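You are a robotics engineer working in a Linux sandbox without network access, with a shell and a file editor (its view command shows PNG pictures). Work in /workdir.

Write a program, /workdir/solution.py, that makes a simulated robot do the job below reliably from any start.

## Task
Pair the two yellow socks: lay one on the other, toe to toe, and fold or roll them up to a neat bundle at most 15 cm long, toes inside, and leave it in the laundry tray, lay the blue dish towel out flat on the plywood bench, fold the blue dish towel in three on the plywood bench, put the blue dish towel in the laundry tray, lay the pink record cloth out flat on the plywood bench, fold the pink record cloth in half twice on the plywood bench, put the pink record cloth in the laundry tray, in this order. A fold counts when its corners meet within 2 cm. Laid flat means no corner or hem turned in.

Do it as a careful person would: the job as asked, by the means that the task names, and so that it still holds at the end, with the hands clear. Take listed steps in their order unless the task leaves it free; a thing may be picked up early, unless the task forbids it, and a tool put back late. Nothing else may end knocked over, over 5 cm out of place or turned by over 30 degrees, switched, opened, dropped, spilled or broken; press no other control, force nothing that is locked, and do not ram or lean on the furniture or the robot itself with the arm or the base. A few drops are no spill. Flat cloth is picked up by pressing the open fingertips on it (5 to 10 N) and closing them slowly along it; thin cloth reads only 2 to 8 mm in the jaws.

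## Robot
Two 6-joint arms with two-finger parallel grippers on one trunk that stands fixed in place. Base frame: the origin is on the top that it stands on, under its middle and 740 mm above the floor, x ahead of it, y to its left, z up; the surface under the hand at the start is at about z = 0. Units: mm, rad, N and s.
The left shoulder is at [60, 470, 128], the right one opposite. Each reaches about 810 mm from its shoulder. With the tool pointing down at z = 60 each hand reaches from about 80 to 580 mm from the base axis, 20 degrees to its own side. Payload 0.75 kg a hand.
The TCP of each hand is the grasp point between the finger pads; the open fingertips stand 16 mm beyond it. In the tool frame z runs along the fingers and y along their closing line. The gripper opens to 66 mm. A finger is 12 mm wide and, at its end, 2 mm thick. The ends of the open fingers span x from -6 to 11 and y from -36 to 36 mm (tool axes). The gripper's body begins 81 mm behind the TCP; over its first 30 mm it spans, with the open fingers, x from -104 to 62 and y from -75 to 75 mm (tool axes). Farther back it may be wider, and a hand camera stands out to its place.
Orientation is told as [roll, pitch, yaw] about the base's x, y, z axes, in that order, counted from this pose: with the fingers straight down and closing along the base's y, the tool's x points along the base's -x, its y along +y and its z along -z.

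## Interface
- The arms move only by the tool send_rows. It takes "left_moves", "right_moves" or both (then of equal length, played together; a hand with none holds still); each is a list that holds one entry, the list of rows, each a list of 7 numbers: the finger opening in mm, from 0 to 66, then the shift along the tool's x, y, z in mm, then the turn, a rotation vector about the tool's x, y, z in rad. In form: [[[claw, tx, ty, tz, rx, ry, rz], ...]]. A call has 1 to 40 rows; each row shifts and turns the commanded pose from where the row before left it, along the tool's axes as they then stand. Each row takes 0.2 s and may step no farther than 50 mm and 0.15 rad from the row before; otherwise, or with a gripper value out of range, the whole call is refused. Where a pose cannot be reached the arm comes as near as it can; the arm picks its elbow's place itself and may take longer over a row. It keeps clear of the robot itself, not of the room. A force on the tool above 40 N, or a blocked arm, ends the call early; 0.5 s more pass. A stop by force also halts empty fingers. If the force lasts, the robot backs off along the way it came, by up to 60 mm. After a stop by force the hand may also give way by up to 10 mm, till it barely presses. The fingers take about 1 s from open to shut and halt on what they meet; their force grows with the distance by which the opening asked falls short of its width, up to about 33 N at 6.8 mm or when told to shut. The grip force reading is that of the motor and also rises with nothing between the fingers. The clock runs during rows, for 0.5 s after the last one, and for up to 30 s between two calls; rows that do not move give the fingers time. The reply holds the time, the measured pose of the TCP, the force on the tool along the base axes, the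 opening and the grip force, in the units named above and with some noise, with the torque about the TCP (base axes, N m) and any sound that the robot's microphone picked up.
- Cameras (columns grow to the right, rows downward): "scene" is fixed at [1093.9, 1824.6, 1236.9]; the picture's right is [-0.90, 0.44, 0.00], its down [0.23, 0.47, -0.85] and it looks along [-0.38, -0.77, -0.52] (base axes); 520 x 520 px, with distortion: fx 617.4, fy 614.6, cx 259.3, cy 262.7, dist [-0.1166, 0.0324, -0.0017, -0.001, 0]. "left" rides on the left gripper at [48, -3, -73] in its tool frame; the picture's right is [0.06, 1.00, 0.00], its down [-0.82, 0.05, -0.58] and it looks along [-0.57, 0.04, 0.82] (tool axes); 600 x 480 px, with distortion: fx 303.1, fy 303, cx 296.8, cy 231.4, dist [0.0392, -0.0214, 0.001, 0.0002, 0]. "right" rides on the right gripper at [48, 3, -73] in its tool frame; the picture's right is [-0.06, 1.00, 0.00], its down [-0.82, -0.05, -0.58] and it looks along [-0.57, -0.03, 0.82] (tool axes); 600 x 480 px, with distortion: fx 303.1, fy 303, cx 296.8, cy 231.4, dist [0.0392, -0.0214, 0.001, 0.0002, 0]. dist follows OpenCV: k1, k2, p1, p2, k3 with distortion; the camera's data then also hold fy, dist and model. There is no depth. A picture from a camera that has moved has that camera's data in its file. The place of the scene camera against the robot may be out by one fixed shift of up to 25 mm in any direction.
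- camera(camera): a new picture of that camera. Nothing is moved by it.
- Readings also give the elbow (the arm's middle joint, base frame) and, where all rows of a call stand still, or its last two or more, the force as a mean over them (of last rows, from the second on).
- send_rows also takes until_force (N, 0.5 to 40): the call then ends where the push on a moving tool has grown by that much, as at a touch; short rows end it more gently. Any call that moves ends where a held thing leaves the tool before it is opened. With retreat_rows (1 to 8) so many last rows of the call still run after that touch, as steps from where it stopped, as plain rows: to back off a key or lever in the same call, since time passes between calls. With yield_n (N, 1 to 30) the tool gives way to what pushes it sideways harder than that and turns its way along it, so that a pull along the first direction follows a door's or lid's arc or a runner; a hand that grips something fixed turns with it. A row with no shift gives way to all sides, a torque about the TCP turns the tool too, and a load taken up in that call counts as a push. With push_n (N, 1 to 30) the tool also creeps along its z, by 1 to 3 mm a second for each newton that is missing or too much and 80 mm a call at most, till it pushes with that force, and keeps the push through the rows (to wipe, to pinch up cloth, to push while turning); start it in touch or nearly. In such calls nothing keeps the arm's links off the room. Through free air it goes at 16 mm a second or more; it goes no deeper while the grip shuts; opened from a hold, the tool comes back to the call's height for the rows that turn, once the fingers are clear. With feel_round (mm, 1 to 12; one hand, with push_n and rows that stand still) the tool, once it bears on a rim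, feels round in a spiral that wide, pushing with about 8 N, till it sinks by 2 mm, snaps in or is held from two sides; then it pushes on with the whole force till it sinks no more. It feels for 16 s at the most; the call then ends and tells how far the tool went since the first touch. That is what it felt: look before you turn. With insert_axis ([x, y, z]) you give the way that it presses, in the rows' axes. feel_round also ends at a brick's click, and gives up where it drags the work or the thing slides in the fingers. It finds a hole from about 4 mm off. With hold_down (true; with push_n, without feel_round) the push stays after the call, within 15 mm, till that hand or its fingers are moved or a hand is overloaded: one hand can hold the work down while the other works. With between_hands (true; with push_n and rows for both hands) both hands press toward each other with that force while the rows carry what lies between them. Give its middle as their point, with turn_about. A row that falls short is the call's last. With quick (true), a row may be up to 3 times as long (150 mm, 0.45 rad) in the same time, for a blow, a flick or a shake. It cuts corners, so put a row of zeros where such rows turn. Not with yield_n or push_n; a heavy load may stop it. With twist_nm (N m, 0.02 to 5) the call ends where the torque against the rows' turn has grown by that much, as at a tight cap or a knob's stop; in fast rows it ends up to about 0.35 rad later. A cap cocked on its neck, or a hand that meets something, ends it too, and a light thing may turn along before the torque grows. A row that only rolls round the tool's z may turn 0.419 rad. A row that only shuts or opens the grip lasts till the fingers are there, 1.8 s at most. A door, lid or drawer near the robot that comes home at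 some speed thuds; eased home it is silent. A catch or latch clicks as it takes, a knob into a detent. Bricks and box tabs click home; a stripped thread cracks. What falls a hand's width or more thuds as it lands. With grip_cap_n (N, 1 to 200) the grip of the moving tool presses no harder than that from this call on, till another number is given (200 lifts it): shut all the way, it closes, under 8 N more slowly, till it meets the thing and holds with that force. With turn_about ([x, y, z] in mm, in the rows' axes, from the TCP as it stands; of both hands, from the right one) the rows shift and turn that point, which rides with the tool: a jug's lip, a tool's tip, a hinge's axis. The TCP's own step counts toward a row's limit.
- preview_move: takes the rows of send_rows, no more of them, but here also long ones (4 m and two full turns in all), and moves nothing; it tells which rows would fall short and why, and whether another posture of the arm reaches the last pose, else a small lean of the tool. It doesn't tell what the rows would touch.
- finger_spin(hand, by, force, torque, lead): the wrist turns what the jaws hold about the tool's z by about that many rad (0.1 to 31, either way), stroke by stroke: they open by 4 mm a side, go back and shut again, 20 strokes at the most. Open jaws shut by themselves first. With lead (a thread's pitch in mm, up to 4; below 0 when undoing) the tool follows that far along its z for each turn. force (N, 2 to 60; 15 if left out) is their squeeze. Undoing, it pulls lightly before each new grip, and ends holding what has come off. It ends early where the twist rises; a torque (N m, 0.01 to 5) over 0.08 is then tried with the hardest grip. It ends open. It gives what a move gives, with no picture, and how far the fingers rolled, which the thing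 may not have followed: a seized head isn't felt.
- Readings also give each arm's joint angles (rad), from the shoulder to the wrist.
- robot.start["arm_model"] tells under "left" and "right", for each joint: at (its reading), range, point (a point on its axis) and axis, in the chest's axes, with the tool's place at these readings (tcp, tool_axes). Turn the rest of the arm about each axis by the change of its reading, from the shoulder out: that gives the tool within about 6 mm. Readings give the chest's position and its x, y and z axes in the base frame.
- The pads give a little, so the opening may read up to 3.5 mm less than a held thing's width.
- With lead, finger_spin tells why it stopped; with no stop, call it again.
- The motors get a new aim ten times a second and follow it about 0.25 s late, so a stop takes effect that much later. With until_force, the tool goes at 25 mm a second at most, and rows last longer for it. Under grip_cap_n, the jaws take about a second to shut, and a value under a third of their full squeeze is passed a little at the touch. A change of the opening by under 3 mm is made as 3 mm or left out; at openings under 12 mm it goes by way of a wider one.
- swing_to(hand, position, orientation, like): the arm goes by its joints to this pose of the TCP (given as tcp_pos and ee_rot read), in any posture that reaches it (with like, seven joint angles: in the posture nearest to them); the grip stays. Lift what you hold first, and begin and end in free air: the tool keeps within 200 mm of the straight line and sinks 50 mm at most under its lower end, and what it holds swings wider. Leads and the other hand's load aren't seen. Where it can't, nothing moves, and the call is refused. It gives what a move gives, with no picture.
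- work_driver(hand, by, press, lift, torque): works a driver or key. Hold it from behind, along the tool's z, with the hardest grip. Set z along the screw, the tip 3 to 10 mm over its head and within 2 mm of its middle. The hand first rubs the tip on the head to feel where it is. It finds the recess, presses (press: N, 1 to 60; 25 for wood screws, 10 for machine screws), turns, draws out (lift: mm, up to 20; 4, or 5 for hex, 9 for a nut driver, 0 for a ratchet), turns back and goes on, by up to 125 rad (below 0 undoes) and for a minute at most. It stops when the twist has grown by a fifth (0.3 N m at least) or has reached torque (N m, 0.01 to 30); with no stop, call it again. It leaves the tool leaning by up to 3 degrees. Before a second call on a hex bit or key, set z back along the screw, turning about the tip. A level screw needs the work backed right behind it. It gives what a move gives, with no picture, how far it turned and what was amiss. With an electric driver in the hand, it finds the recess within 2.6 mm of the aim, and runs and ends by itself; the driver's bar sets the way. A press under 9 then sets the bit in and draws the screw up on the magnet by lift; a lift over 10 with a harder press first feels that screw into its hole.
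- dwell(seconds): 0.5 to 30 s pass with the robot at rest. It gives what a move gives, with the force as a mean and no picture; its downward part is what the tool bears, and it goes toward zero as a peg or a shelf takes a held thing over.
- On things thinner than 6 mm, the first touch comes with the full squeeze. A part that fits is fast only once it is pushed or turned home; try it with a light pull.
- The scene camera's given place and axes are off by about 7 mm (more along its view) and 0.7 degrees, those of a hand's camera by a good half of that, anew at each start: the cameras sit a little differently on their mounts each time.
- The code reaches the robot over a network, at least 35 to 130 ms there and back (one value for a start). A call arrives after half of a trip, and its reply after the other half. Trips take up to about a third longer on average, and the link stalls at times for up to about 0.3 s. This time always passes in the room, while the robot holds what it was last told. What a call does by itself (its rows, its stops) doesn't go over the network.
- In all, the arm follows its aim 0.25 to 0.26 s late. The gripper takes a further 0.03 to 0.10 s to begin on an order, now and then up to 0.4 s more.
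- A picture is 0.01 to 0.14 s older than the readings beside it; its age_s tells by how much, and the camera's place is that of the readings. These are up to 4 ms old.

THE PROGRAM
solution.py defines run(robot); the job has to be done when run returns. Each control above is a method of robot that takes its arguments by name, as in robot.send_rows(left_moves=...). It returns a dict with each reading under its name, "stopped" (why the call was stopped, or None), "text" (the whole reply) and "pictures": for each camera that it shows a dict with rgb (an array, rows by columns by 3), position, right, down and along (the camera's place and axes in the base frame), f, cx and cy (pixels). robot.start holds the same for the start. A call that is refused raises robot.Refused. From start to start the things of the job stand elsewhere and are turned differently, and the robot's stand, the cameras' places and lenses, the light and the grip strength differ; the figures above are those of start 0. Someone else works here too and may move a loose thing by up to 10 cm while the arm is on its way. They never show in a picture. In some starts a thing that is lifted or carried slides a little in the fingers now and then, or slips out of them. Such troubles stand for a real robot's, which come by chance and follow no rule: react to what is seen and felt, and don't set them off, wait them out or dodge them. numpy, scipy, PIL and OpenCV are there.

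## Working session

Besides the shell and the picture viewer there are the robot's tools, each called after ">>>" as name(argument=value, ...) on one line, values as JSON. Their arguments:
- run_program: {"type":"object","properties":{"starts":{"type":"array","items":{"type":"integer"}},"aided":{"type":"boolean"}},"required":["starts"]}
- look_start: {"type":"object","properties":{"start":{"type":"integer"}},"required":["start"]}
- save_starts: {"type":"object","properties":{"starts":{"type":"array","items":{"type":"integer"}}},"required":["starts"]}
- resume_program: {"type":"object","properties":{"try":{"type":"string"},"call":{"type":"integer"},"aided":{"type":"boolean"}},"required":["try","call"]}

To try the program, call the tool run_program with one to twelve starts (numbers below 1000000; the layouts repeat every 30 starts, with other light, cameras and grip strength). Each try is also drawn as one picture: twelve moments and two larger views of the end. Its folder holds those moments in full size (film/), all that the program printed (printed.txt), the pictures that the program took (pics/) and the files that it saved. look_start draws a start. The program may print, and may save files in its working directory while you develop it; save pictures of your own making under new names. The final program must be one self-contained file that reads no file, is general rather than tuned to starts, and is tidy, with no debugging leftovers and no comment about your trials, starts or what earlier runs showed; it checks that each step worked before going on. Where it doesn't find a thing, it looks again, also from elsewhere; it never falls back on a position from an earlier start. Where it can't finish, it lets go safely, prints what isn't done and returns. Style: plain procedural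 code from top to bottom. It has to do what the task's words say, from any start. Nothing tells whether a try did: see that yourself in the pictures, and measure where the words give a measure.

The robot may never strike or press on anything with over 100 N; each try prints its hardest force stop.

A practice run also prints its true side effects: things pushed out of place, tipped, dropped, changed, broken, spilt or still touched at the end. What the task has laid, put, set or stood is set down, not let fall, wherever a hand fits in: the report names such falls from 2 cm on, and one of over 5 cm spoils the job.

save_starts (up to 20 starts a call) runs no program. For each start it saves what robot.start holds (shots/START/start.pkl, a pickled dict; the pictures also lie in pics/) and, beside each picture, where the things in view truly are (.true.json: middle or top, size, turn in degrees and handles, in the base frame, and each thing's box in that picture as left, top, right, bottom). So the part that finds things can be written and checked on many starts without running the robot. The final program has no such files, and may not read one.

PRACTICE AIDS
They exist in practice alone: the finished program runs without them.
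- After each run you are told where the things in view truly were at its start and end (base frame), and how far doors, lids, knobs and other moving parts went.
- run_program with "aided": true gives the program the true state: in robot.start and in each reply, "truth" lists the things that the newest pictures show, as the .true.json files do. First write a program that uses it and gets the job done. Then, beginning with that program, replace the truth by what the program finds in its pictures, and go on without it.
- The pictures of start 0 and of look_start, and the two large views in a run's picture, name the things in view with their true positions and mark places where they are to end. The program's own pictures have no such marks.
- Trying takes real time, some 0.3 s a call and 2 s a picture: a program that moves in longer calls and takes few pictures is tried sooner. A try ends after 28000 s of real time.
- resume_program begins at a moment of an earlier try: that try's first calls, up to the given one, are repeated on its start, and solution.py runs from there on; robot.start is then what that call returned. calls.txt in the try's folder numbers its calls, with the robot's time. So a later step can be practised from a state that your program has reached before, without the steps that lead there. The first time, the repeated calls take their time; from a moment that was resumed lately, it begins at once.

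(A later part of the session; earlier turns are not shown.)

```bash
cd /workdir; cat dev/d_see.py dev/c_hand.py
```

```text
# ---------------------------------------------------------------- seeing things on the bench

CELL = 2.0
ORIGIN = vec(-40, -600)
GRID = np.stack(np.meshgrid(np.arange(410) * CELL + ORIGIN[0], np.arange(650) * CELL + ORIGIN[1], indexing='ij'), -1)


def cell_of(xy):
    index = np.round((np.asarray(xy)[..., :2] - ORIGIN) / CELL).astype(int)
    return np.clip(index[..., 0], 0, GRID.shape[0] - 1), np.clip(index[..., 1], 0, GRID.shape[1] - 1)


def warped(pic, height):
    """A picture as seen from above on a level plane, and how well each cell is seen."""
    u, v = project(pic, np.dstack([GRID, np.full(GRID.shape[:2], height)]))
    rgb = cv2.remap(cv2.GaussianBlur(pic['rgb'].astype(np.float32), (0, 0), 0.7), u, v, cv2.INTER_LINEAR) + 2
    room = cv2.distanceTransform(np.pad(S['free'][pic['hand']][1:-1, 1:-1], 1), cv2.DIST_L2, 3)
    place = camera_pose(pic)[0]
    far = ((GRID - place[:2]) ** 2).sum(-1) + (place[2] - height) ** 2
    return rgb, np.minimum(cv2.remap(room, u, v, cv2.INTER_LINEAR) / 25, 1) ** 2 * (300 * place[2] / far) ** 4


def learn_bench(pics):
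    """Notes the tint of the bench in each camera, against which all colours are judged, and how far it reaches."""
    S['wood'] = {}
    middle = (np.abs(GRID - [350, -50]) < [200, 280]).all(-1)
    for hand in HANDS:
        views = [warped(p, 0) for p in pics if p['hand'] == hand]
        rgb = np.concatenate([view[middle & (weight > 0)] for view, weight in views])
        S['wood'][hand] = np.median(np.log(rgb[:, ::2] / rgb[:, 1:2]), 0)
    wood = ndimage.binary_opening(top_view(pics, 'wood', 0.0)[0], iterations=5)
    hull = cv2.convexHull(np.argwhere(wood)[:, ::-1].astype(np.int32))
    S['bench'] = cv2.fillConvexPoly(np.zeros(wood.shape, np.uint8), hull, 1) > 0
    for hand in HANDS:
        S['bench'] &= np.linalg.norm(GRID - S['shoulder'][hand][:2], axis=-1) > 130


def likeness(rgb, hand, colour):
    """Above zero where the colour is seen."""
    red, blue = np.moveaxis(np.log(rgb[..., ::2] / rgb[..., 1:2]) - S['wood'][hand], -1, 0)
    if colour == 'yellow':
        score = np.minimum(-blue - 0.23, 0.45 - np.abs(red - 0.1))
    elif colour == 'blue':
        score = np.minimum(-red - 0.15, blue - 0.39)
    elif colour == 'pink':
        score = np.minimum(red + 0.6 * blue - 0.28, np.minimum(red, blue - 0.05))
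    elif colour == 'wood':
        score = np.minimum(0.12 - np.abs(red), 0.14 - np.abs(blue))
    else:
        score = np.minimum(np.minimum(0.17 - np.abs(blue - 0.31), 0.16 - np.abs(red + 0.16)), rgb[..., 1] / 80 - 1)
    return np.clip(score, -0.15, 0.15)


def top_view(pics, colour, height):
    """Where on the bench the pictures show a colour, and where they show anything."""
    for pic in pics:
        if (colour, height) not in pic:
            rgb, weight = warped(pic, height)
            seen = weight > 0
            rgb, score = rgb[seen], np.zeros_like(weight)
            score[seen] = likeness(rgb, pic['hand'], colour)
            bright = rgb.max(-1)
            weight[seen] *= (bright > 62) | ((bright > 28) & (score[seen] > 0.1))
            pic[colour, height] = weight * score, weight
    total, sure = np.sum([pic[colour, height] for pic in pics], 0)
    known = sure > 1e-5
    score = cv2.GaussianBlur(np.where(known, total / (sure + 1e-12), -0.05), (0, 0), 0.8)
    return ndimage.binary_opening(score > 0), known


def shape_of(mask, known):
    """The outline of a patch, counterclockwise with a point every 2 mm, and which of it is truly seen."""
    line = max(cv2.findContours(mask.astype(np.uint8), cv2.RETR_EXTERNAL, cv2.CHAIN_APPROX_NONE)[0], key=len)[:, 0, ::-1]
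    line = ndimage.gaussian_filter1d(line * CELL + ORIGIN, 1.0, axis=0, mode='wrap')
    if cross(line, np.roll(line, -1, 0)).sum() < 0:
        line = line[::-1]
    closed = np.vstack([line, line[:1]])
    run = np.r_[0, np.cumsum(np.linalg.norm(np.diff(closed, axis=0), axis=1))]
    line = np.stack([np.interp(np.arange(0, run[-1], 2.0), run, closed[:, k]) for k in (0, 1)], 1)
    hidden = ndimage.binary_dilation(ndimage.binary_opening(~known & ~mask, iterations=2), iterations=4)
    return dict(mask=mask, known=known, line=line, seen=~hidden[cell_of(line)],
                area=mask.sum() * CELL ** 2, centre=GRID[mask].mean(0))


def patches(pics, colour, height):
    """The patches of a colour on the bench, the largest first."""
    mask, known = top_view(pics, colour, height)
    mask = ndimage.binary_fill_holes(mask)
    labels, count = ndimage.label(mask)
    sizes = np.bincount(labels.ravel(), minlength=count + 1)[1:] * CELL ** 2
    shapes = [shape_of(labels == k + 1, known) for k in np.argsort(-sizes) if sizes[k] > 3000]
    return [dict(s, colour=colour, height=height, all=mask) for s in shapes if S['bench'][cell_of(s['centre'])]]


def line_through(points):
    """The middle and direction (first point toward last) of a line fit, and the largest miss."""
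    middle = points.mean(0)
    way = np.linalg.svd(points - middle, full_matrices=False)[2][0]
    way = way * np.sign(way @ (points[-1] - points[0]))
    return middle, way, float(np.abs(cross(points - middle, way)).max())


def corners_of(shape):
    """The points where an outline turns sharply; the lower its flaw, the more one is like a cloth's corner."""
    line, count = shape['line'], len(shape['line'])
    before, after = line - np.roll(line, 12, 0), np.roll(line, -12, 0) - line
    turn = np.arctan2(cross(before, after), (before * after).sum(1))
    found = []
    for i in np.nonzero((turn > 0.7) & (turn == ndimage.maximum_filter1d(turn, 25, mode='wrap')))[0]:
        if not shape['seen'][(i + np.arange(-6, 7)) % count].all():
            continue
        (a, back, rough_a), (b, ahead, rough_b) = (line_through(line[(i + s * np.arange(4, 21)) % count]) for s in (-1, 1))
        angle = np.arctan2(cross(ahead, back), ahead @ back) % (2 * np.pi)
        meet = a + back * cross(b - a, ahead) / cross(back, ahead) if 0.3 < angle < 2.8 else line[i]
        blunt = np.linalg.norm(line - meet, axis=1).min()
        found.append(dict(at=meet if blunt < 7 else line[i], index=i, hems=(ahead, back), inward=unit(ahead + back), angle=angle,
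                          flaw=abs(angle - np.pi / 2) / 0.25 + max(blunt - 3, 0) / 3 + (rough_a + rough_b) / 4))
    return found


def axis_of(shape, way):
    """Of the four directions along the smallest rectangle round an outline, the nearest to `way`."""
    slant = np.radians(cv2.minAreaRect(shape['line'].astype(np.float32))[2])
    return heading(angle_of(way) + wrap(4 * (slant - angle_of(way))) / 4)


def box_of(shape, way):
    """A four-sided fit to an outline: box[i, j] is the corner at end i along `way` and on side j across it."""
    line, ahead = shape['line'], axis_of(shape, way)
    local = line @ np.c_[ahead, across(ahead)]
    low, high = local.min(0), local.max(0)
    local = (2 * local - low - high) / (high - low)
    sides = {}
    for axis in (0, 1):
        for end in (0, 1):
            on_side = (np.abs(local[:, 1 - axis]) < 0.72) & (local[:, axis] * (2 * end - 1) > 0)
            fit = cv2.fitLine(line[on_side].astype(np.float32), cv2.DIST_L1, 0, 0.01, 0.01).ravel().astype(float)
            sides[axis, end] = fit[2:], fit[:2]
    box = np.zeros((2, 2, 2))
    for i, j in np.ndindex(2, 2):
        (a, u), (b, v) = sides[0, i], sides[1, j]
        box[i, j] = a + u * cross(b - a, v) / cross(u, v)
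    return box


def sides_of(box):
    """The two lengths and the two widths of a box."""
    return np.linalg.norm(box[1] - box[0], axis=1), np.linalg.norm(box[:, 1] - box[:, 0], axis=1)


def size_of(shape):
    """The width and the length of the smallest rectangle round an outline."""
    return np.sort(cv2.minAreaRect(shape['line'].astype(np.float32))[1])


def drift(shape, pic, at):
    """How far a picture shows the outline near a place from where it was; None if it is not there any more."""
    mask, known = top_view([pic], shape['colour'], shape['height'])
    mask = ndimage.binary_fill_holes(mask)
    i, j = cell_of(at)
    new, old = (np.pad((2.0 * m - 1) * k, size)[i:i + 2 * size + 1, j:j + 2 * size + 1].astype(np.float32)
                for m, k, size in ((mask, known, 35), (shape['all'], 1, 48)))
    shifts = np.stack(np.mgrid[13:-14:-1, 13:-14:-1], -1) * CELL
    fit = cv2.matchTemplate(old, new, cv2.TM_CCORR) / max(np.abs(new).sum(), 1) - 1e-4 * (shifts ** 2).sum(-1)
    best = shifts[np.unravel_index(fit.argmax(), fit.shape)]
    log('    drift', pic['hand'], best, round(float(fit.max()), 2))  #DEV
    return best if fit.max() > 0.75 and norm(best) < 22 else None


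# ---------------------------------------------------------------- the tray

TRAY_SIZE, TRAY_FLOOR, TRAY_RIM = vec(350, 320), 4.0, 35.0


def beyond_rim(points, tray):
    """How far places lie outside a tray's rim; below zero inside it."""
    return (np.abs((points - tray['centre']) @ np.c_[tray['out'], tray['side']]) - TRAY_SIZE / 2).max(-1)


def fit_tray(pics):
    """Where an outline of the tray's size best parts white from wood; None if it fits nowhere.

    Of the tray's axes, `out` runs away from the robot and `side` to its left.
    """
    white = top_view(pics, 'white', TRAY_RIM)[0].astype(np.float32) - top_view(pics, 'wood', TRAY_RIM)[0]
    around = np.stack(np.mgrid[-125:126, -125:126], -1) * CELL
    best, most = None, 0.45
    for yaw in np.radians(np.arange(-30, 31)):
        tray = dict(centre=vec(0, 0), out=heading(yaw), side=across(heading(yaw)))
        gap = beyond_rim(around, tray)
        ring = -np.sign(gap) * np.maximum(22 - np.abs(gap), 0)
        fit = cv2.filter2D(white, -1, (ring / np.abs(ring).sum()).astype(np.float32), borderType=cv2.BORDER_CONSTANT)
        if fit.max() > most:
            best, most = dict(tray, centre=GRID[np.unravel_index(fit.argmax(), fit.shape)]), fit.max()
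    log('RES tray', best and (best['centre'], np.degrees(angle_of(best['out'])).round()), round(float(most), 2), truth('laundry')['centre'], truth('laundry')['yaw'])  #DEV
    return best


def in_tray(out, side):
    return S['tray']['centre'] + out * S['tray']['out'] + side * S['tray']['side']


def tray_edge():
    """How far to the left the bench is free of the tray."""
    return min(in_tray(end * TRAY_SIZE[0] / 2, -TRAY_SIZE[1] / 2)[1] for end in (-1, 1))


# ---------------------------------------------------------------- going places and looking

SURVEY = [(0.15, -0.15, 1.45, 0, 1.85, 0.15), (0.2, -0.5, 2.0, 0, 1.2, -0.3), (0.7, 0.1, 1.5, 0, 1.55, 0.6),
          (0.5, 0.1, 0.9, 0, 2.1, -0.8), (0.85, 0.15, 0.65, 0, 2.05, 0), (0.6, 0.35, 0.9, 0, 1.9, 0.9),
          (0.6, 0.12, 0.92, 0.7, 1.87, 0.98)]
FAST, REACH = 480, 715


def other(hand):
    return HANDS[1 - HANDS.index(hand)]


def posture(hand, q):
    """The pose for joint angles of the right arm, mirrored for the left."""
    return pose_of(hand, *forward(hand, np.array(q) * ([-1, 1, 1, -1, 1, -1] if hand == 'left' else 1)))


def rest(hand):
    return pose((270, SIDE[hand] * 440), 260, -SIDE[hand] * 0.3)


def travel(goals, opening=OPEN):
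    """Takes empty hands up and over to their poses; a hand that has none goes to rest if it is in the way."""
    goals = dict(goals)
    for hand in HANDS:
        if hand not in goals and norm(S['aim'][hand][:2] - goals[other(hand)][:2]) < 420:
            goals[hand] = rest(hand)
    for attempt in range(4):
        up = {h: raised(S['aim'][h], 110) for h in goals if S['aim'][h][2] < 100 and norm((S['aim'][h] - goals[h])[:2]) > 60}
        legs = [{**up, 'speed': 350}] if up else []
        if attempt > 1:
            legs.append({h: rest(h) for h in HANDS})
        if move(*legs, {**goals, 'grip': dict.fromkeys(goals, opening), 'speed': FAST}, {'rows': 1}):
            return
    raise GiveUp('a hand was stopped on its way')


def look(goals):
    travel(goals)
    pics = [snap(h) for h in goals]
    keep('look', pics)  #DEV
    return pics


def survey():
    """Pictures of the whole bench, from poses that differ enough to calibrate on."""
    pics = []
    for q in SURVEY:
        travel({h: posture(h, q) for h in HANDS})
        pics += [snap(h) for h in HANDS]
    return pics


def overview(y=0.0):
    """Pictures of a strip of the bench, 40 cm wide and from front to back."""
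    return look({h: pose((370, y + SIDE[h] * 215), 340, -SIDE[h] * np.pi / 2, (0.08, -SIDE[h] * 0.17)) for h in HANDS})


def look_at(xy):
    """A picture of a place from above, by the nearer hand."""
    hand = min(HANDS, key=lambda h: distance(h, xy))
    out = bearing(hand, xy)
    xy = S['shoulder'][hand][:2] + np.clip(distance(hand, xy), 260, 800) * heading(out)
    for lean in np.arange(0, 1.3, 0.05):
        goal = pose(xy - (35 + 320 * np.sin(lean)) * heading(out), 320 * np.cos(lean), out, lean * heading(out))
        goal[0] = max(goal[0], 170)
        if motor_angles(hand, goal) is not None:
            break
    return look({hand: goal})


def find(colour, pics, height=2.0, most=1):
    """The largest patches of a colour; takes more pictures till they are found and seen all round."""
    for attempt in range(6):
        found = patches(pics, colour, height)[:most]
        if not found or found[0]['area'] < 6000:
            pics = survey()
            continue
        hidden = [(s['line'][~s['seen']], s['centre']) for s in found if (~s['seen']).sum() > 8]
        if not hidden or attempt > 3:
            keep('find', pics)  #DEV
            return found
        points, centre = hidden[0]
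        first = points[np.random.default_rng(attempt).integers(len(points))]
        place = points[np.linalg.norm(points - first, axis=1) < 120].mean(0)
        pics = pics + look_at(place + 40 * unit(place - centre))
    raise GiveUp('nothing %s is to be seen' % colour)


def tray_pictures():
    """Pictures of both halves of the tray."""
    centre = in_tray(-50, 0)
    return [look({'left': pose(centre + vec(0, 55 * way), 360, way * np.pi / 2, (0.12, 0))})[0] for way in (1, -1)]


def find_tray(pics):
    for attempt in range(3):
        tray = fit_tray(pics)
        if tray:
            S['tray'] = tray
            return
        pics = survey()
    raise GiveUp('the laundry tray is not to be seen')


# ---------------------------------------------------------------- where and how to stand on a cloth

# A grip is the place where one fingertip stands on the cloth, and the way from the cloth's edge to that place.
DEPTH, INSET, RIM_GAP = 35.0, 16.0, 24.0


def stance(hand, xy, yaw, lean=(0, 0), facing=0.0):
    """A pose on the bench, in reach, with the closing line level and as nearly square to `yaw` as can be.

    Of the two ways round it takes the one nearer to `facing`, and of `lean` the part that keeps the line level.
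    """
    out = bearing(hand, xy)
    xy = S['shoulder'][hand][:2] + np.clip(distance(hand, xy), 150, REACH) * heading(out)
    spare = 18 * heading(out)
    for share in np.linspace(1, 0, 11):
        ahead = out + share * wrap(2 * (yaw - out)) / 2
        way, behind = heading(ahead), out + wrap(ahead + np.pi - out)
        turn = behind if np.cos(ahead - facing) < 0 and abs(behind - out) < 2.6 else ahead
        found = within_reach(hand, pose(xy + spare, 0, turn, way * (way @ lean)), way, 1 - 0.25 * share - way @ lean)
        if found is not None:
            break
    else:
        found = pose(xy + spare, 0, out)
    return raised(shifted(found, -spare), TRAY_FLOOR * (beyond_rim(xy, S['tray']) < 0))


def lean_for(gap):
    """How far two hands lean toward each other, so that their bodies stay clear at this distance."""
    return float(np.clip(0.18 + (215 - gap) / 190, 0.18, 0.7))


def stances(grips, turns=None):
    """The poses for grips, such that the hands can go on to turn by so much."""
    poses = {}
    for hand, (at, inward) in grips.items():
        span = grips.get(other(hand), grips[hand])[0] - at
        facing = (bearing(hand, at) - SIDE[hand] - turns[hand]) / 2 if turns else S['aim'][hand][3]
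        poses[hand] = stance(hand, at, angle_of(inward) + np.pi / 2, lean_for(norm(span)) * unit(span), facing)
    return poses


def clears_rim(grip, opening=OPEN):
    gaps = beyond_rim(grip[0] - np.outer([0, opening], grip[1]), S['tray'])
    return gaps.min() > RIM_GAP or gaps.max() < -RIM_GAP


def off_rim(grip, opening=OPEN):
    """The grip, moved deeper into the cloth where a finger would meet the tray's rim; None if that is no help."""
    deeper = [(grip[0] + more * grip[1], grip[1]) for more in range(0, 50, 4)]
    return next((g for g in deeper if clears_rim(g, opening)), None)


def effort(hand, grip):
    """How awkward a grip is for a hand: nought in easy reach, infinite out of reach."""
    at, inward = grip
    if distance(hand, at) > REACH or not clears_rim(grip, 56):
        return np.inf
    p = stance(hand, at, angle_of(inward) + np.pi / 2)
    cramped = max(0, 220 - distance(hand, at)) / 30 + max(0, 150 - at[0]) / 15
    return norm(p[4:]) + 5 * abs(heading(p[3]) @ inward) + cramped


def handier(grip):
    return min(HANDS, key=lambda h: (effort(h, grip) + distance(h, grip[0]) / 1000, distance(h, grip[0])))


def moved_to(hand, xy, z, turn=0.0):
    """A hand's present pose, moved to a place and turned as far as its wrist allows."""
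    out = bearing(hand, xy)
    return pose(xy, z, out + np.clip(S['aim'][hand][3] + turn - out, -2.7, 2.7))


# ---------------------------------------------------------------- pinching and stroking

def holds(hand):
    return S['grip'][hand] == 0 and S['last'][hand + '_opening'] > 0.4


def press(targets, above):
    """Sets the fingertips down on their places with a light force."""
    move({**{h: raised(p, above + S['floor'][h]) for h, p in targets.items()}, 'speed': 300})
    aims = {h: shifted(p, (p - where(h))[:2] - 3 * heading(bearing(h, p))) for h, p in targets.items()}
    depth = {h: S['floor'][h] - 6 + targets[h][2] for h in targets}
    for attempt in range(6):
        move({**{h: raised(aims[h], depth[h]) for h in targets}, 'speed': 100}, {'rows': 1})
        light = [h for h in targets if S['last'][h + '_contact_force'][2] < 7]
        if not light:
            break
        for h in light:
            depth[h] -= 4
    for h in targets:
        S['floor'][h] = float(np.clip(where(h)[2] - targets[h][2], -10, 8))


def pinch(targets, inward, opening, top):
    """Sets one finger of each hand on its target and sweeps the cloth up against it with the other."""
    sweep = {h: opening / 2 * across(heading(p[3])) * np.sign(across(heading(p[3])) @ inward[h]) for h, p in targets.items()}
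    starts = {h: shifted(p, -sweep[h]) for h, p in targets.items()}
    move({**{h: raised(p, top + 60) for h, p in starts.items()}, 'grip': dict.fromkeys(targets, opening), 'speed': FAST})
    press(starts, top + 16)
    info = {h: f"err={(where(h) - starts[h])[:2].round(0)} z={where(h)[2]:.0f} F={S['last'][h + '_contact_force'][2]}" for h in targets}  #DEV
    shut = {h: shifted(S['aim'][h], sweep[h]) for h in targets}
    lifted = {h: raised(p, p[2] + S['floor'][h] + 30) for h, p in targets.items()}
    closed = dict.fromkeys(targets, 0)
    if not move({**shut, 'grip': closed, 'rows': 6}, {'rows': 2}, {**lifted, 'speed': 60}, {'rows': 1}):
        move({'grip': closed}, {**lifted, 'speed': 60})
    log('RES pinch', opening, {h: info[h] + f' -> {state(h)} off={(where(h) - targets[h])[:2].round(0)} lean={targets[h][4:]}' for h in targets})  #DEV
    return all(holds(h) for h in targets)


def take(shape, grips, turns, opening=52, top=0, tilt=0.0):
    """Looks closely once more and pinches a thing; returns whether every hand has it.

    A tilt brings the outer finger down to the bench while the inner one stands on a pile.
    """
    targets = {h: p + np.r_[0, 0, 0, 0, tilt * grips[h][1]] for h, p in stances(grips, turns).items()}
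    pics = look({h: backed(raised(p, top), 150) for h, p in targets.items()})
    drifts = {pic['hand']: drift(shape, pic, grips[pic['hand']][0]) for pic in pics}
    S['doubted'] = not S['doubted'] and any(d is None for d in drifts.values())
    if S['doubted']:
        log('RES doubted')  #DEV
        return False
    targets = {h: shifted(p, vec(0, 0) if drifts[h] is None else drifts[h]) for h, p in targets.items()}
    if pinch(targets, {h: grips[h][1] for h in grips}, opening, top):
        return True
    put_down(grips)
    return False


def stroke(grips, top=0):
    """Pins cloth with one finger and opens the other outward over it, which lays a curled hem or corner down."""
    grips = {h: off_rim(grip) for h, grip in grips.items() if off_rim(grip) and distance(h, grip[0]) < REACH}
    if not grips:
        return
    pins = {h: p - np.r_[0, 0, 0, 0, 0.05 * grips[h][1]] for h, p in stances(grips).items()}
    travel({h: raised(p, top + 60) for h, p in pins.items()}, 4)
    press(pins, top + 22)
    if TUNE['peek']: peek('pin', list(pins)[:1])  #DEV
    ends = {h: shifted(S['aim'][h], -31 * grips[h][1]) for h in pins}
    move({**ends, 'grip': dict.fromkeys(pins, OPEN), 'rows': 7}, {'rows': 1},
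         {**{h: raised(p, top + 60) for h, p in ends.items()}, 'speed': 150})


# ---------------------------------------------------------------- carrying and letting go

def carry(*legs):
    """Moves with cloth in the hands; returns False as soon as a hand has lost it or cannot go on."""
    hands = [h for h in HANDS if any(h in leg for leg in legs)]
    for attempt in range(4):
        if not all(holds(h) for h in hands):
            break
        if move(*legs):
            return all(holds(h) for h in hands)
        gaps = [sum(norm(leg[h][:3] - S['aim'][h][:3]) for h in hands if h in leg) or np.inf for leg in legs]
        legs = legs[int(np.argmin(gaps)):]
    log('RES lost', {h: state(h) for h in hands})  #DEV
    return False


def let_go(hands, opening):
    """Opens the fingers and draws them off upward."""
    above = {h: raised(S['aim'][h], S['aim'][h][2] + 65) for h in hands}
    for attempt in range(3):
        if move({'grip': dict.fromkeys(hands, opening)}, {**above, 'speed': 200}):
            break


def put_down(hands):
    """Lowers whatever the hands still hold where they are, and lets go."""
    low = {h: raised(S['aim'][h], min(S['aim'][h][2], 45)) for h in hands if holds(h)}
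    if low:
        move({**low, 'speed': 150})
    let_go(hands, 50)


def set_down(legs, places, opening):
    """Carries cloth along the legs and the last bit down to its places, making up for the sag of the arms, and lets go."""
    if carry(*legs):
        sag = {h: np.r_[(where(h) - S['aim'][h])[:3], 0, 0, 0] for h in places}
        if carry({**{h: raised(p, p[2] + S['floor'][h]) - sag[h] for h, p in places.items()}, 'speed': 100}):
            log('RES down', {h: (where(h) - p)[:3].round(0) for h, p in places.items()})  #DEV
            let_go(places, opening)
            return True
    put_down(places)
    return False


def hoist(goals):
    """The legs that take held cloth to the poses, rising first; two hands keep their distance while they turn."""
    legs = []
    for share, rise in ((0.1, 0.45), (0.35, 0.85), (0.68, 1), (1, 1)):
        leg = {h: S['aim'][h] + vec(share, share, rise, share, share, share) * (p - S['aim'][h]) for h, p in goals.items()}
        if len(leg) == 2:
            before, span, after = ((poses['left'] - poses['right'])[:2] for poses in (S['aim'], leg, goals))
            short = (1 - share) * norm(before) + share * norm(after) - norm(span)
            leg = {h: shifted(p, SIDE[h] * short / 2 * unit(span)) for h, p in leg.items()}
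        legs.append({**leg, 'speed': 330})
    return legs


def spread(places, run, hang, opening=26):
    """Lets held cloth hang, then lays it out by sinking along `run` to the places, and lets go."""
    def stage(share, z):
        return {h: raised(shifted(p, (share - 1) * run), p[2] + z) for h, p in places.items()}
    legs = [{'rows': 2}, stage(0.24, 0.93 * hang), stage(0.57, 0.6 * hang),
            stage(1 - 35 / norm(run), min(48, 0.4 * hang)), stage(1 - 10 / norm(run), 18)]
    return set_down(hoist(stage(0, hang + 35)) + legs, places, opening)


def flip(places, opening=26):
    """Folds the held edge over to the places, along a path on which the cloth hangs without pulling."""
    starts = S['aim']
    half = np.mean([norm((places[h] - starts[h])[:2]) for h in places]) / 2
    legs = [{**{h: raised(starts[h] + share * (p - starts[h]), p[2] + 18 + rise * half) for h, p in places.items()}, 'speed': 170}
            for share, rise in ((0.12, 0.25), (0.36, 0.64), (0.5, 0.7), (0.66, 0.58), (0.95, 0.05))]
    return set_down(legs, places, opening)


# ---------------------------------------------------------------- taking hold of a heap or a pile

def tip_grip(shape, tip):
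    body = GRID[shape['mask']]
    inward = unit(body[np.linalg.norm(body - tip, axis=1) < 55].mean(0) - tip)
    return tip + (DEPTH + 3) * inward, inward


def middle_grips(shape):
    """Grips round about the middle of a patch."""
    room = ndimage.distance_transform_edt(shape['mask'])
    middle = GRID[np.unravel_index((room - np.linalg.norm(GRID - shape['centre'], axis=-1) / 20).argmax(), room.shape)]
    return [(middle + 25 * heading(a), heading(a)) for a in np.arange(8) * np.pi / 4]


def best_tip(shape, hands, shun=()):
    """The hand and the grip for the tip that juts out most, and lies far from the places to shun."""
    far = np.linalg.norm(shape['line'] - shape['centre'], axis=1)
    corners, options = corners_of(shape), [(-8, grip) for grip in middle_grips(shape)]
    for i in np.nonzero(far == ndimage.maximum_filter1d(far, 31, mode='wrap'))[0]:
        grip = tip_grip(shape, shape['line'][i])
        flaw = min([c['flaw'] for c in corners if norm(c['at'] - shape['line'][i]) < 15] + [8])
        options.append((far[i] / 30 - flaw / 4 + min([norm(grip[0] - p) for p in shun], default=0) / 60, off_rim(grip) or grip))
    options = [(effort(hand, grip) + 4 * rank - gain, hand, grip) for gain, grip in options for rank, hand in enumerate(hands)]
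    cost, hand, grip = min(options, key=lambda option: option[0])
    if cost == np.inf:
        raise GiveUp('the %s thing lies out of reach' % shape['colour'])
    return hand, grip


def trail(shape, hand, grip, goal, run, hang):
    """Lifts a thing by one grip and draws it out over the bench, the held tip first."""
    way = unit(run)
    turn = wrap(angle_of(-way) - angle_of(grip[1]))
    log('RES trail', hand, grip, goal)  #DEV
    if not (take(shape, {hand: grip}, {hand: turn}, 58, top=30) and spread({hand: moved_to(hand, goal, 8, turn)}, run, hang, 30)):
        return False
    behind = goal - 15 * way, -way
    stroke({hand if effort(hand, behind) < 1 else handier(behind): behind}, 10)
    return True


def end_grip(shape, way, depth):
    """A grip in the middle of the end from which `way` leads into a folded thing, and the length behind it."""
    inward, body = axis_of(shape, way), GRID[shape['mask']]
    along = body @ inward
    middle = body[along < along.min() + 2 * depth].mean(0)
    along = along[np.abs(cross(body - middle, inward)) < 12]
    return (middle + (along.min() + depth - middle @ inward) * inward, inward), np.ptp(along) - depth


def put_in_tray(shape, out, side, top=10):
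    """Takes a folded thing by its left end and lays it at a place in the tray; returns it as it then lies."""
    find_tray(tray_pictures())
    way, thick = S['tray']['side'], top > 20
    for attempt in range(4):
        grip, behind = end_grip(shape, vec(0, -1) if TUNE['carry'] != 'side' or not thick else vec(1, 0), 48 if thick else DEPTH + 3)
        turn = wrap(angle_of(-way) - angle_of(grip[1]))
        if take(shape, {'left': grip}, {'left': turn}, OPEN if thick else 56, top, 0.1 * thick):
            break
        shape = find(shape['colour'], look_at(shape['centre']), shape['height'])[0]
    else:
        return shape
    rim, goal = in_tray(out, -TRAY_SIZE[1] / 2), in_tray(out, side + (behind - DEPTH) / 2)
    place = moved_to('left', goal, TRAY_FLOOR + max(10, top / 2), turn)
    if behind > 160:
        # A long pile is drawn over the rim, since its layers would part if it hung.
        path = (rim - 50 * way, 62), (rim + 30 * way, 62), (goal - 15 * way, 32)
        set_down([{'left': pose(xy, z, place[3]), 'speed': 150} for xy, z in path], {'left': place}, 30)
    elif carry(*hoist({'left': pose(rim + 20 * way, behind + 85, place[3])})):
        spread({'left': place}, goal - rim - 20 * way, behind, 44 if thick else 30)
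    else:
        put_down(['left'])
    pics = tray_pictures()
    find_tray(pics)
    return find(shape['colour'], pics, shape['height'] + TRAY_FLOOR)[0]


def lies_in_tray(shape):
    return beyond_rim(shape['line'], S['tray']).max() < 6
```

```bash
cd /workdir; cat dev/e_cloth.py dev/f_sock.py dev/g_run.py
```

```text
# ---------------------------------------------------------------- laying a cloth out flat

# A fold is the way it goes, the share of the length at which the corners land, its hands, and the size it leaves.
TOWEL = dict(name='blue dish towel', colour='blue', width=277.0, length=402.0, lane=10.0, place=(-80, 0),
             folds=[(vec(1, 0), 0.66, HANDS, (268, 280)), (vec(-1, 0), 0.98, HANDS, (137, 282))])
RECORD_CLOTH = dict(name='pink record cloth', colour='pink', width=259.0, length=259.0, lane=60.0, place=(85, -68),
                    folds=[(vec(-1, 0), 0.99, HANDS, (130, 264)), (vec(0, -1), 0.99, ['left'], (130, 134))])
TRAILS = {'right': (vec(190, 140), vec(0.6, -0.8)), 'left': (vec(450, 200), vec(-0.55, -0.83))}
PARKING = vec(290, -420)


def share_of(cloth, shape):
    return shape['area'] / (cloth['width'] * cloth['length'])


def hem_grip(shape, end, along, inward):
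    """A grip on a hem as near to its end as the cloth lies under the finger."""
    for inset in INSET + np.arange(0, 31, 5):
        at = end + inset * along + DEPTH * inward
        if shape['mask'][cell_of(at - 10 * along)]:
            return at, inward
    return tip_grip(shape, end)


def hem_grips(shape, box):
    """Grips at both corners of the hem at which a box begins."""
    return [hem_grip(shape, box[0, j], unit(box[0, 1 - j] - box[0, j]), unit(box[1, j] - box[0, j])) for j in (0, 1)]


def straight_run(shape, corner, step):
    """The far end of the straight piece of outline that starts at a corner."""
    line = shape['line']
    path = line[(corner['index'] + step * np.arange(3, min(220, len(line) // 2))) % len(line)] - corner['at']
    end = 10
    while end + 1 < len(path) and np.abs(cross(path[:end], unit(path[end + 1]))).max() < 6:
        end += 1
    return corner['at'] + path[end - 2]


def holds_on(cloth, shape):
    """The ways to hold a cloth in two places: the cost, the grips, how far it will hang, and whether by a whole hem."""
    width, length = cloth['width'], cloth['length']
    corners, options = corners_of(shape), []
    if share_of(cloth, shape) > 0.85:
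        for way in (vec(1, 0), vec(0, 1), vec(0, -1), vec(-1, 0)):
            box = box_of(shape, way)
            lengths, widths = sides_of(box)
            sideways = widths.mean() > width + 50
            options.append((0.5 - 0.5 * way[0] + 5 * sideways, hem_grips(shape, box), (width if sideways else length) - DEPTH, True))
        return options
    for corner in corners:
        if abs(corner['angle'] - np.pi / 2) > 0.5:
            continue
        for step, hem in zip((1, -1), corner['hems']):
            run_end = straight_run(shape, corner, step)
            ends = [(run_end, 2.5)] + [(c['at'], 0.3 * min(c['flaw'], 5)) for c in corners if unit(c['at'] - corner['at']) @ hem > 0.975]
            for end, cost in ends:
                span, along = norm(end - corner['at']), unit(end - corner['at'])
                held, hanging = (width, length) if span < width + 25 else (length, width)
                gapped = norm(run_end - corner['at']) < 0.75 * span
                if not (0.8 * held if gapped else 175) < span < held + 25:
                    continue
                cost += 0.5 * corner['flaw'] + abs(held - span) / 40 + gapped + (held > width)
                inward = step * across(along)
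                grips = hem_grip(shape, corner['at'], along, inward), hem_grip(shape, end, -along, inward)
                options.append((cost, grips, np.hypot(hanging, held - span) - DEPTH, span > held - 35))
    tip = shape['line'][np.linalg.norm(shape['line'] - shape['centre'], axis=1).argmax()]
    spans = np.linalg.norm(shape['line'] - tip, axis=1)
    if length > width and spans.max() > 0.75 * np.hypot(width, length):
        grips = tip_grip(shape, tip), tip_grip(shape, shape['line'][spans.argmax()])
        options.append((6.0, grips, width * length / spans.max() - 10, False))
    return options


def best_hold(cloth, shape, shun):
    """The most promising two-handed hold, or None."""
    best, least = None, 8.0
    for cost, pair, hang, whole in sorted(holds_on(cloth, shape), key=lambda option: option[0]):
        cost += 0.7 * sum(norm(at - p) < 70 for at, inward in pair for p in shun)
        for left, right in (pair, pair[::-1]):
            turn = wrap(np.pi / 2 - angle_of(left[0] - right[0]))
            if cost < least and abs(turn) < 1.85 and norm(left[0] - right[0]) > 145:
                total = cost + 0.4 * abs(turn) + effort('left', left) + effort('right', right)
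                if total < least:
                    best, least = ({'left': left, 'right': right}, turn, hang, whole), total
    log('RES hold', round(least, 1), best)  #DEV
    return best


def lay(cloth, shape, grips, turn, hang, whole):
    """Lifts a cloth with both hands and lays it out away from the robot; returns the places where it was let go."""
    if not take(shape, grips, dict.fromkeys(grips, turn)):
        return []
    gap = norm((S['aim']['left'] - S['aim']['right'])[:2]) + 3
    run = min(hang + (35 if whole else 110), 390)
    # A cloth that is held by its long side goes to the right, where both hands will reach its short hem.
    y = min(cloth['lane'] if gap < cloth['width'] + 25 else -70, tray_edge() - 60 - gap / 2)
    places = {}
    for hand in HANDS:
        yaw = np.clip(S['aim'][hand][3] + turn + SIDE[hand], -2.1, 2.1) - SIDE[hand]
        places[hand] = pose((155 + run, y + SIDE[hand] * gap / 2), 7, yaw, (0, -SIDE[hand] * lean_for(gap)))
    if not spread(places, vec(run, 0), hang):
        return []
    stroke({h: (p[:2] - vec(15, 5 * SIDE[h]), vec(-1, 0)) for h, p in places.items()})
    return [p[:2] for p in places.values()]


def flaws_of(cloth, shape, slack):
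    """Where a cloth that lies nearly flat falls short of its full outline: grips to stroke from, the worst first."""
    box = box_of(shape, vec(1, 0))
    sizes = np.array(sides_of(box))
    full = vec(cloth['length'], cloth['width'])[::1 if sizes[0].mean() > sizes[1].mean() else -1]
    axes = unit((box[1] - box[0]).sum(0)), unit((box[:, 1] - box[:, 0]).sum(0))
    flaws = []
    for u, v in np.ndindex(5, 5):
        inward = vec((u == 0) - (u == 4), (v == 0) - (v == 4))
        if inward.any():
            along, beside = vec(4 - u, u) / 4, vec(4 - v, v) / 4
            at = beside @ (along @ box.swapaxes(0, 1))
            dent = 0 if shape['mask'][cell_of(at)] else np.linalg.norm(shape['line'] - at, axis=1).min()
            short = (np.abs(inward) * (full - [beside @ sizes[0], along @ sizes[1]])).max()
            way = unit(inward @ axes)
            flaws.append((max(dent + 1, short), at + max(48, 2 * dent + 14) * way, way))
    worst = []
    for size, at, way in sorted(flaws, key=lambda flaw: -flaw[0]):
        if size > 11 + slack and all(norm(at - grip[0]) > 100 for grip in worst):
            worst.append((at, way))
    log('RES flat?', sizes.round(0).tolist(), round(max(f[0] for f in flaws), 1), [g[0].round(0).tolist() for g in worst])  #DEV
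    return worst


def flatten(cloth, shape):
    """Lifts, lays and strokes a cloth again and again, till it lies flat with its length away from the robot."""
    shun, widest, in_vain, slack, stroked = [], 0.0, 0, 0.0, False
    for attempt in range(32):
        share = share_of(cloth, shape)
        note(f"flatten {attempt} share {share:.2f}", cloth['colour'])  #DEV
        if share > 0.85:
            box, flaws = box_of(shape, vec(1, 0)), flaws_of(cloth, shape, slack)
            handy = (sides_of(box)[0].mean() > cloth['length'] - 50 and unit(box[1, 0] - box[0, 0])[0] > 0.92
                     and abs(shape['centre'][1] - cloth['lane']) < 70 and 125 < box[..., 0].min() and box[..., 0].max() < 630)
            if handy and not flaws:
                return shape
            if flaws and not stroked:
                for grip in flaws[:5]:
                    stroke({handier(grip): grip})
                shape, stroked = find(cloth['colour'], overview(shape['centre'][1]))[0], True
                slack += 1.5
                continue
            shun = []
        in_vain, widest = (0 if share > min(widest + 0.04, 0.85) else in_vain + 1), max(widest, share)
        hold = best_hold(cloth, shape, shun) if in_vain < 3 and share > 0.38 else None
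        if hold:
            shun = lay(cloth, shape, *hold)
        else:
            hand, grip = best_tip(shape, ('right', 'left'), shun)
            start, way = TRAILS[hand]
            hang = np.hypot(cloth['width'], cloth['length']) - DEPTH - 20
            run = way * min(hang + 110, 540 if hand == 'right' else 420)
            shun, widest = [start + run if trail(shape, hand, grip, start + run, run, hang) else grip[0]], 0.0
        shape, stroked = find(cloth['colour'], overview(cloth['lane'] - 30 if hold else -110))[0], False
    raise GiveUp('the %s does not lie flat' % cloth['name'])


# ---------------------------------------------------------------- folding a cloth and putting it away

def fold(shape, way, share, hands):
    """Folds one end of a cloth along `way`, so that its corners land at that share of its length; returns it anew."""
    for attempt in range(4):
        box = box_of(shape, way)
        order = np.argsort(-box[0, :, 1]) if len(hands) == 2 else [0, 1]
        spans = (box[1] - box[0])[order]
        corners = [hem_grips(shape, box)[j] for j in order]
        if len(hands) == 2:
            grips, shifts = dict(zip(hands, corners)), dict(zip(hands, spans))
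        else:
            grips, shifts = {hands[0]: (np.mean([at for at, inward in corners], 0), unit(spans.sum(0)))}, {hands[0]: spans.mean(0)}
        log('RES fold', box.reshape(4, 2).round(0).tolist())  #DEV
        if take(shape, grips, dict.fromkeys(grips, 0.0)):
            places = {h: raised(shifted(S['aim'][h], share * shifts[h] - 2 * DEPTH * grips[h][1]), 10) for h in hands}
            if flip(places):
                if len(hands) == 2:
                    stroke({h: (p[:2] - 15 * grips[h][1] - vec(0, 5 * SIDE[h]), -grips[h][1]) for h, p in places.items()})
                else:
                    if TUNE['look']: judge('unstroked', find(shape['colour'], overview(shape['centre'][1]), 5.0)[0])  #DEV
                    for j in (0, 1):
                        inward = unit(unit(box[0, j] - box[1, j]) + 0.8 * unit(box[1, 1 - j] - box[1, j]))
                        stroke({hands[0]: (box[1, j] + TUNE['corner'] * inward, inward)}, 10)
            return find(shape['colour'], overview(shape['centre'][1]), 5.0)[0]
        shape = find(shape['colour'], overview(shape['centre'][1]), shape['height'])[0]
    return shape


def has_size(shape, size):
    """Whether a folded cloth has the size and the square outline that it has when its corners meet."""
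    miss = size_of(shape) - np.sort(size)
    judge(f"size {size_of(shape)} fill {shape['area'] / size_of(shape).prod():.2f}", shape)  #DEV
    return TUNE['lax'] or -24 < miss.min() and miss.max() < 26 and shape['area'] > 0.82 * size_of(shape).prod()


def fold_away(cloth, pics):
    """Lays a cloth out flat, folds it and puts it in the tray; begins anew where a step comes out badly."""
    shape = find(cloth['colour'], pics, 8.0)[0]
    for attempt in range(4):
        shape = flatten(cloth, shape)
        for way, share, hands, size in cloth['folds']:
            shape = fold(shape, way, share, hands)
            if not has_size(shape, size):
                break
        else:
            shape = put_in_tray(shape, *cloth['place'])
            if has_size(shape, size) and lies_in_tray(shape):
                return
    raise GiveUp('the %s does not stay folded' % cloth['name'])


def park(cloth, pics):
    """Moves a heap to the far right, out of the way of the other things."""
    for attempt in range(4):
        shape = find(cloth['colour'], pics, 12.0)[0]
        if shape['line'][:, 1].max() < -270:
            break
        grip = min(middle_grips(shape), key=lambda g: effort('right', g) + abs(g[1][0]))
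        if take(shape, {'right': grip}, {'right': 0.0}, 60, top=50):
            place = moved_to('right', PARKING, 30)
            set_down(hoist({'right': raised(place, 230)}) + [{'right': raised(place, 50)}], {'right': place}, 60)
        pics = look_at(PARKING) + look_at(shape['centre'])


# ---------------------------------------------------------------- the socks

SOCK_DEPTH, PAIR_DEPTH, SOCK_HEIGHT = 40.0, 46.0, 5.0
NEAR_LANE, FAR_LANE = 175.0, 390.0


def find_socks(pics):
    """The socks, told apart even where they just touch; one patch only where they overlap."""
    found = find('yellow', pics, SOCK_HEIGHT, 2)
    if sum(s['area'] for s in found) < 30000 and len(found) == 1:
        found = find('yellow', survey(), SOCK_HEIGHT, 2)
    whole = found[0]
    room = ndimage.distance_transform_edt(whole['mask']) * CELL
    for waist in range(6, 34, 3) if len(found) == 1 and whole['area'] > 33000 else ():
        labels, count = ndimage.label(room > waist)
        cores = 1 + np.argsort(-np.bincount(labels.ravel())[1:])[:2]
        if count > 1 and (labels == cores[1]).sum() > 30:
            first, second = (ndimage.distance_transform_edt(labels != k) for k in cores)
            return [{**whole, **shape_of(whole['mask'] & part, whole['known'])} for part in (first <= second, first > second)]
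    return found


def ends_of(shape):
    """By hand, the end of a long thing on its side and the way from there into the thing; None for a heap."""
    line, body = shape['line'], GRID[shape['mask']]
    tips = [shape['centre']]
    for turn in range(3):
        tips.append(line[np.linalg.norm(line - tips[-1], axis=1).argmax()])
    if norm(tips[-1] - tips[-2]) < 260:
        return None
    ends = []
    for tip in sorted(tips[-2:], key=lambda p: -p[1]):
        near = body[np.linalg.norm(body - tip, axis=1) < 140]
        inward = unit(near.mean(0) - tip)
        for turn in range(3):
            along = near @ inward - (near @ inward).min()
            first, second = (near[np.abs(along - depth) < 18].mean(0) for depth in (36, 80))
            inward = unit(second - first)
        ends.append((first - (first @ inward - (near @ inward).min()) * inward, inward))
    return dict(zip(HANDS, ends))


def deep_in(end, depth):
    return end[0] + depth * end[1], end[1]


def bend_of(shape):
    """The middle of a flat sock at its heel, and the way in which the heel juts out."""
    ends = ends_of(shape)
    normal = across(unit(ends['left'][0] - ends['right'][0]))
    off = (shape['line'] - ends['left'][0]) @ normal
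    heel = np.abs(off).argmax()
    bulge = normal * np.sign(off[heel])
    return shape['line'][off * np.sign(off[heel]) > abs(off[heel]) - 6].mean(0) - 40 * bulge, bulge


def is_flat(sock, slack=0.0):
    """Whether a sock lies stretched out across the bench, with no twist in it."""
    ends = ends_of(sock)
    if not ends or ends['left'][0][1] - ends['right'][0][1] < 265 or not 23500 - 500 * slack < sock['area'] < 34000:
        return False
    room = ndimage.distance_transform_edt(sock['mask']) * CELL
    labels = ndimage.label(room > 25 - slack)[0]
    cores = [set(labels[np.linalg.norm(GRID - deep_in(end, 55)[0], axis=-1) < 25]) - {0} for end in ends.values()]
    return bool(cores[0] & cores[1])


def ribbing(pic, end):
    """How clearly a picture shows lengthwise ribs, about 8 mm apart, near the end of a sock."""
    steps = np.arange(-32, 32) * 0.8
    along, over = np.meshgrid(*[np.fft.fftfreq(64, 0.8)] * 2, indexing='ij')
    ribs = (np.abs(np.hypot(along, over) - 0.125) < 0.03) & (np.abs(along) < 0.7 * np.abs(over))
    peaks = []
    for depth in (18, 32):
        flat = end[0] + (depth + steps[:, None, None]) * end[1] + steps[None, :, None] * across(end[1])
        u, v = project(pic, np.dstack([flat, np.full((64, 64), SOCK_HEIGHT)]))
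        rgb = cv2.remap(pic['rgb'].astype(np.float32), u, v, cv2.INTER_LINEAR) + 2
        grey = np.log(rgb[..., :2].sum(-1))
        inside = ndimage.binary_erosion(likeness(cv2.GaussianBlur(rgb, (0, 0), 2), pic['hand'], 'yellow') > 0, iterations=3)
        fine = np.clip(grey - cv2.GaussianBlur(grey, (0, 0), 3), -0.05, 0.05) * inside
        peaks.append(np.abs(np.fft.fft2(fine * np.outer(np.hanning(64), np.hanning(64))))[ribs].max())
    return max(peaks)


def toe_hand(sock):
    """The hand on whose side the toe lies: the other end shows the ribs of the cuff."""
    ends = ends_of(sock)
    views = stances({h: deep_in(end, 25) for h, end in ends.items()}, dict.fromkeys(HANDS, 0.0))
    ribs = {pic['hand']: ribbing(pic, ends[pic['hand']]) for pic in look({h: backed(p, 150) for h, p in views.items()})}
    t = min(D['truth']['yellow sock'], key=lambda t: norm(xy(t['centre']) - sock['centre']))  #DEV
    log('RES ribs', {h: round(float(v), 1) for h, v in ribs.items()}, 'true toe', min(HANDS, key=lambda h: norm(ends[h][0] - xy(t['own_corners'][0]))))  #DEV
    return min(ribs, key=ribs.get)


def move_sock(sock, goals, bulge, z):
    """Lifts a sock by both ends and lays them on the goals, turning it over if its heel should jut the other way."""
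    ends = ends_of(sock)
    over = np.pi * np.sign(bulge[0]) * (bend_of(sock)[1] @ bulge < 0)
    turns = {h: wrap(angle_of(goals[h][1]) - angle_of(ends[h][1])) - SIDE[h] * over for h in HANDS}
    grips = {h: off_rim(deep_in(ends[h], SOCK_DEPTH), 58) for h in HANDS}
    if None in grips.values():
        return trail_sock(sock, FAR_LANE, 'left')
    if not take(sock, grips, turns, 58, top=15):
        return False
    depths = {h: norm(grips[h][0] - ends[h][0]) for h in HANDS}
    places = {h: moved_to(h, deep_in(goals[h], depths[h])[0], z, turns[h]) for h in HANDS}

    def stage(off, height):
        return {h: raised(shifted(p, off * bulge), z + height) for h, p in places.items()}
    legs = [{**stage(off, height), 'speed': 150} for off, height in ((85, 100), (50, 55), (8, 16))]
    if not set_down(hoist(stage(100, 140)) + [{'rows': 2}] + legs, places, 34):
        return False
    stroke({h: deep_in(goals[h], depths[h] + 15) for h in HANDS}, z)
    return True


def trail_sock(sock, lane, cuff, shun=()):
    """Draws a sock out along a lane toward a hand's side, by its cuff if that can be told."""
    options = [(best_tip(sock, HANDS, shun)[1])]
    if ends_of(sock) and not shun:
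        options.insert(0, off_rim(deep_in(ends_of(sock)[other(toe_hand(sock))], SOCK_DEPTH)))
    grip = next(g for g in options if g and min(effort(h, g) for h in HANDS) < np.inf)
    hand = 'left' if effort('left', grip) < 2 else handier(grip)
    y = SIDE[cuff] * (min(215, tray_edge() - 40) if hand == cuff else 145)
    trail(sock, hand, grip, vec(lane, y), vec(0, 385 * SIDE[cuff]), 315)
    return False


def stack_socks(pics):
    """Lays one sock flat in the middle of the bench and the other on it, toe to toe; returns the pair and its toe side."""
    toe, shun, slack = None, [], 0.0
    for attempt in range(20):
        socks = sorted(find_socks(pics), key=lambda s: (is_flat(s, slack) and s['centre'][0] > NEAR_LANE + 60, s['centre'][0]))
        base, second = socks[-1], socks[0]
        note(f"socks {[(int(s['area']), is_flat(s, slack), s['centre'].round(0).tolist()) for s in socks]} toe {toe}", 'sock')  #DEV
        if len(socks) == 1 or not is_flat(base, slack):
            lane = FAR_LANE if len(socks) == 2 else NEAR_LANE
            trail_sock(base, lane, 'left', shun if len(socks) == 1 else ())
            toe, shun, slack = None, [vec(lane, 215)], slack + 0.5
        else:
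            toe = toe or toe_hand(base)
            ends, (bend, bulge) = ends_of(base), bend_of(base)
            middle = (ends['left'][0] + ends['right'][0]) / 2
            turn = wrap(np.pi / 2 - angle_of(ends['left'][0] - ends['right'][0]))
            goal = vec(FAR_LANE - 45 * np.sign(bulge[0]), min(40 * SIDE[toe], tray_edge() - 225))
            if norm(goal - middle) > 45 or abs(turn) > 0.3:
                goals = {h: (goal + turned(at - middle, turn), turned(inward, turn)) for h, (at, inward) in ends.items()}
                toe = toe if move_sock(base, goals, turned(bulge, turn), 8) else None
            elif not is_flat(second, slack) or toe_hand(second) != toe:
                trail_sock(second, NEAR_LANE, other(toe))
                slack += 0.7
            elif move_sock(second, ends, bulge, 12):
                pair = find('yellow', overview(), 8.0)[0]
                note(f"paired {pair['area']} {base['area']} {ends} {ends_of(pair)}", 'sock')  #DEV
                if lies_on(pair, base):
                    return pair, toe
                toe = None
        pics = overview(60)
    raise GiveUp('the socks do not lie on each other')


def lies_on(pair, base):
    """Whether two socks together cover little more than the lower one did."""
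    beyond = ndimage.distance_transform_edt(~base['mask'])[pair['mask']] * CELL
    return ends_of(pair) is not None and (beyond > 22).sum() * CELL ** 2 < 600


def fold_socks(pair, toe):
    """Folds the feet onto the legs and the cuffs over the feet; returns the bundle, or what came of it."""
    for attempt in range(4):
        ends = ends_of(pair)
        if not ends:
            break
        grip, cuff = deep_in(ends[toe], PAIR_DEPTH), ends[other(toe)][0]
        leg = unit(cuff - bend_of(pair)[0])
        turn = wrap(angle_of(leg) - angle_of(grip[1]))
        if take(pair, {toe: grip}, {toe: turn}, 64, 15, 0.07):
            flip({toe: moved_to(toe, cuff - (PAIR_DEPTH + TUNE['short']) * leg, 20, turn)}, 40)
        pair = find('yellow', overview(), 14.0)[0]
        note(f"foot folded {size_of(pair)}", 'sock')  #DEV
    for attempt in range(4):
        width, length = size_of(pair)
        if not (width < 125 and 175 < length < 255):
            break
        grip, behind = end_grip(pair, -leg, PAIR_DEPTH)
        hand = other(toe)
        if take(pair, {hand: grip}, {hand: 0.0}, 64, 25, 0.07):
            goal = grip[0] + (behind - PAIR_DEPTH + TUNE['over']) * grip[1]
            if flip({hand: moved_to(hand, goal, 28)}, 40):
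                if TUNE['look']: note(f"unstroked {size_of(find('yellow', overview(), 25.0)[0])}", 'sock')  #DEV
                stroke({hand: (goal - 18 * grip[1], -grip[1])}, 30)
        pair = find('yellow', overview(), 22.0)[0]
        note(f"bundle {size_of(pair)}", 'sock')  #DEV
    return pair


def is_bundle(shape):
    width, length = size_of(shape)
    return TUNE['lax'] or length < 152 and width < 125


def pair_socks(pics):
    """Makes a bundle of the socks and puts it in the tray; begins anew where a step comes out badly."""
    for attempt in range(4):
        bundle = fold_socks(*stack_socks(pics))
        if is_bundle(bundle):
            bundle = put_in_tray(bundle, 85, 80, top=45)
            note(f"in tray {size_of(bundle)} {beyond_rim(bundle['line'], S['tray']).max():.0f}", 'sock')  #DEV
            if is_bundle(bundle) and lies_in_tray(bundle):
                return
        pics = survey()
    raise GiveUp('the socks do not stay in a bundle')


# ---------------------------------------------------------------- the job

def run(robot):
    to_do = ['the socks, paired, in the tray', 'the dish towel, folded, in the tray', 'the record cloth, folded, in the tray']
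    begin(robot)
    try:
        pics = survey()
        calibrate(pics)
        learn_bench(pics)
        find_tray(pics)
        heap = find(TOWEL['colour'], pics, 12.0)[0]['centre']
        park(RECORD_CLOTH, pics)
        pair_socks(overview(60))
        to_do.pop(0)
        for cloth, place in ((TOWEL, heap), (RECORD_CLOTH, PARKING)):
            fold_away(cloth, look_at(place))
            to_do.pop(0)
    except (GiveUp, robot.Refused) as reason:
        print('Stopped: %s. Not done: %s.' % (reason, '; '.join(to_do)))
        put_down(HANDS)
    move({h: raised(S['aim'][h], 260) for h in HANDS}, {h: rest(h) for h in HANDS})
```

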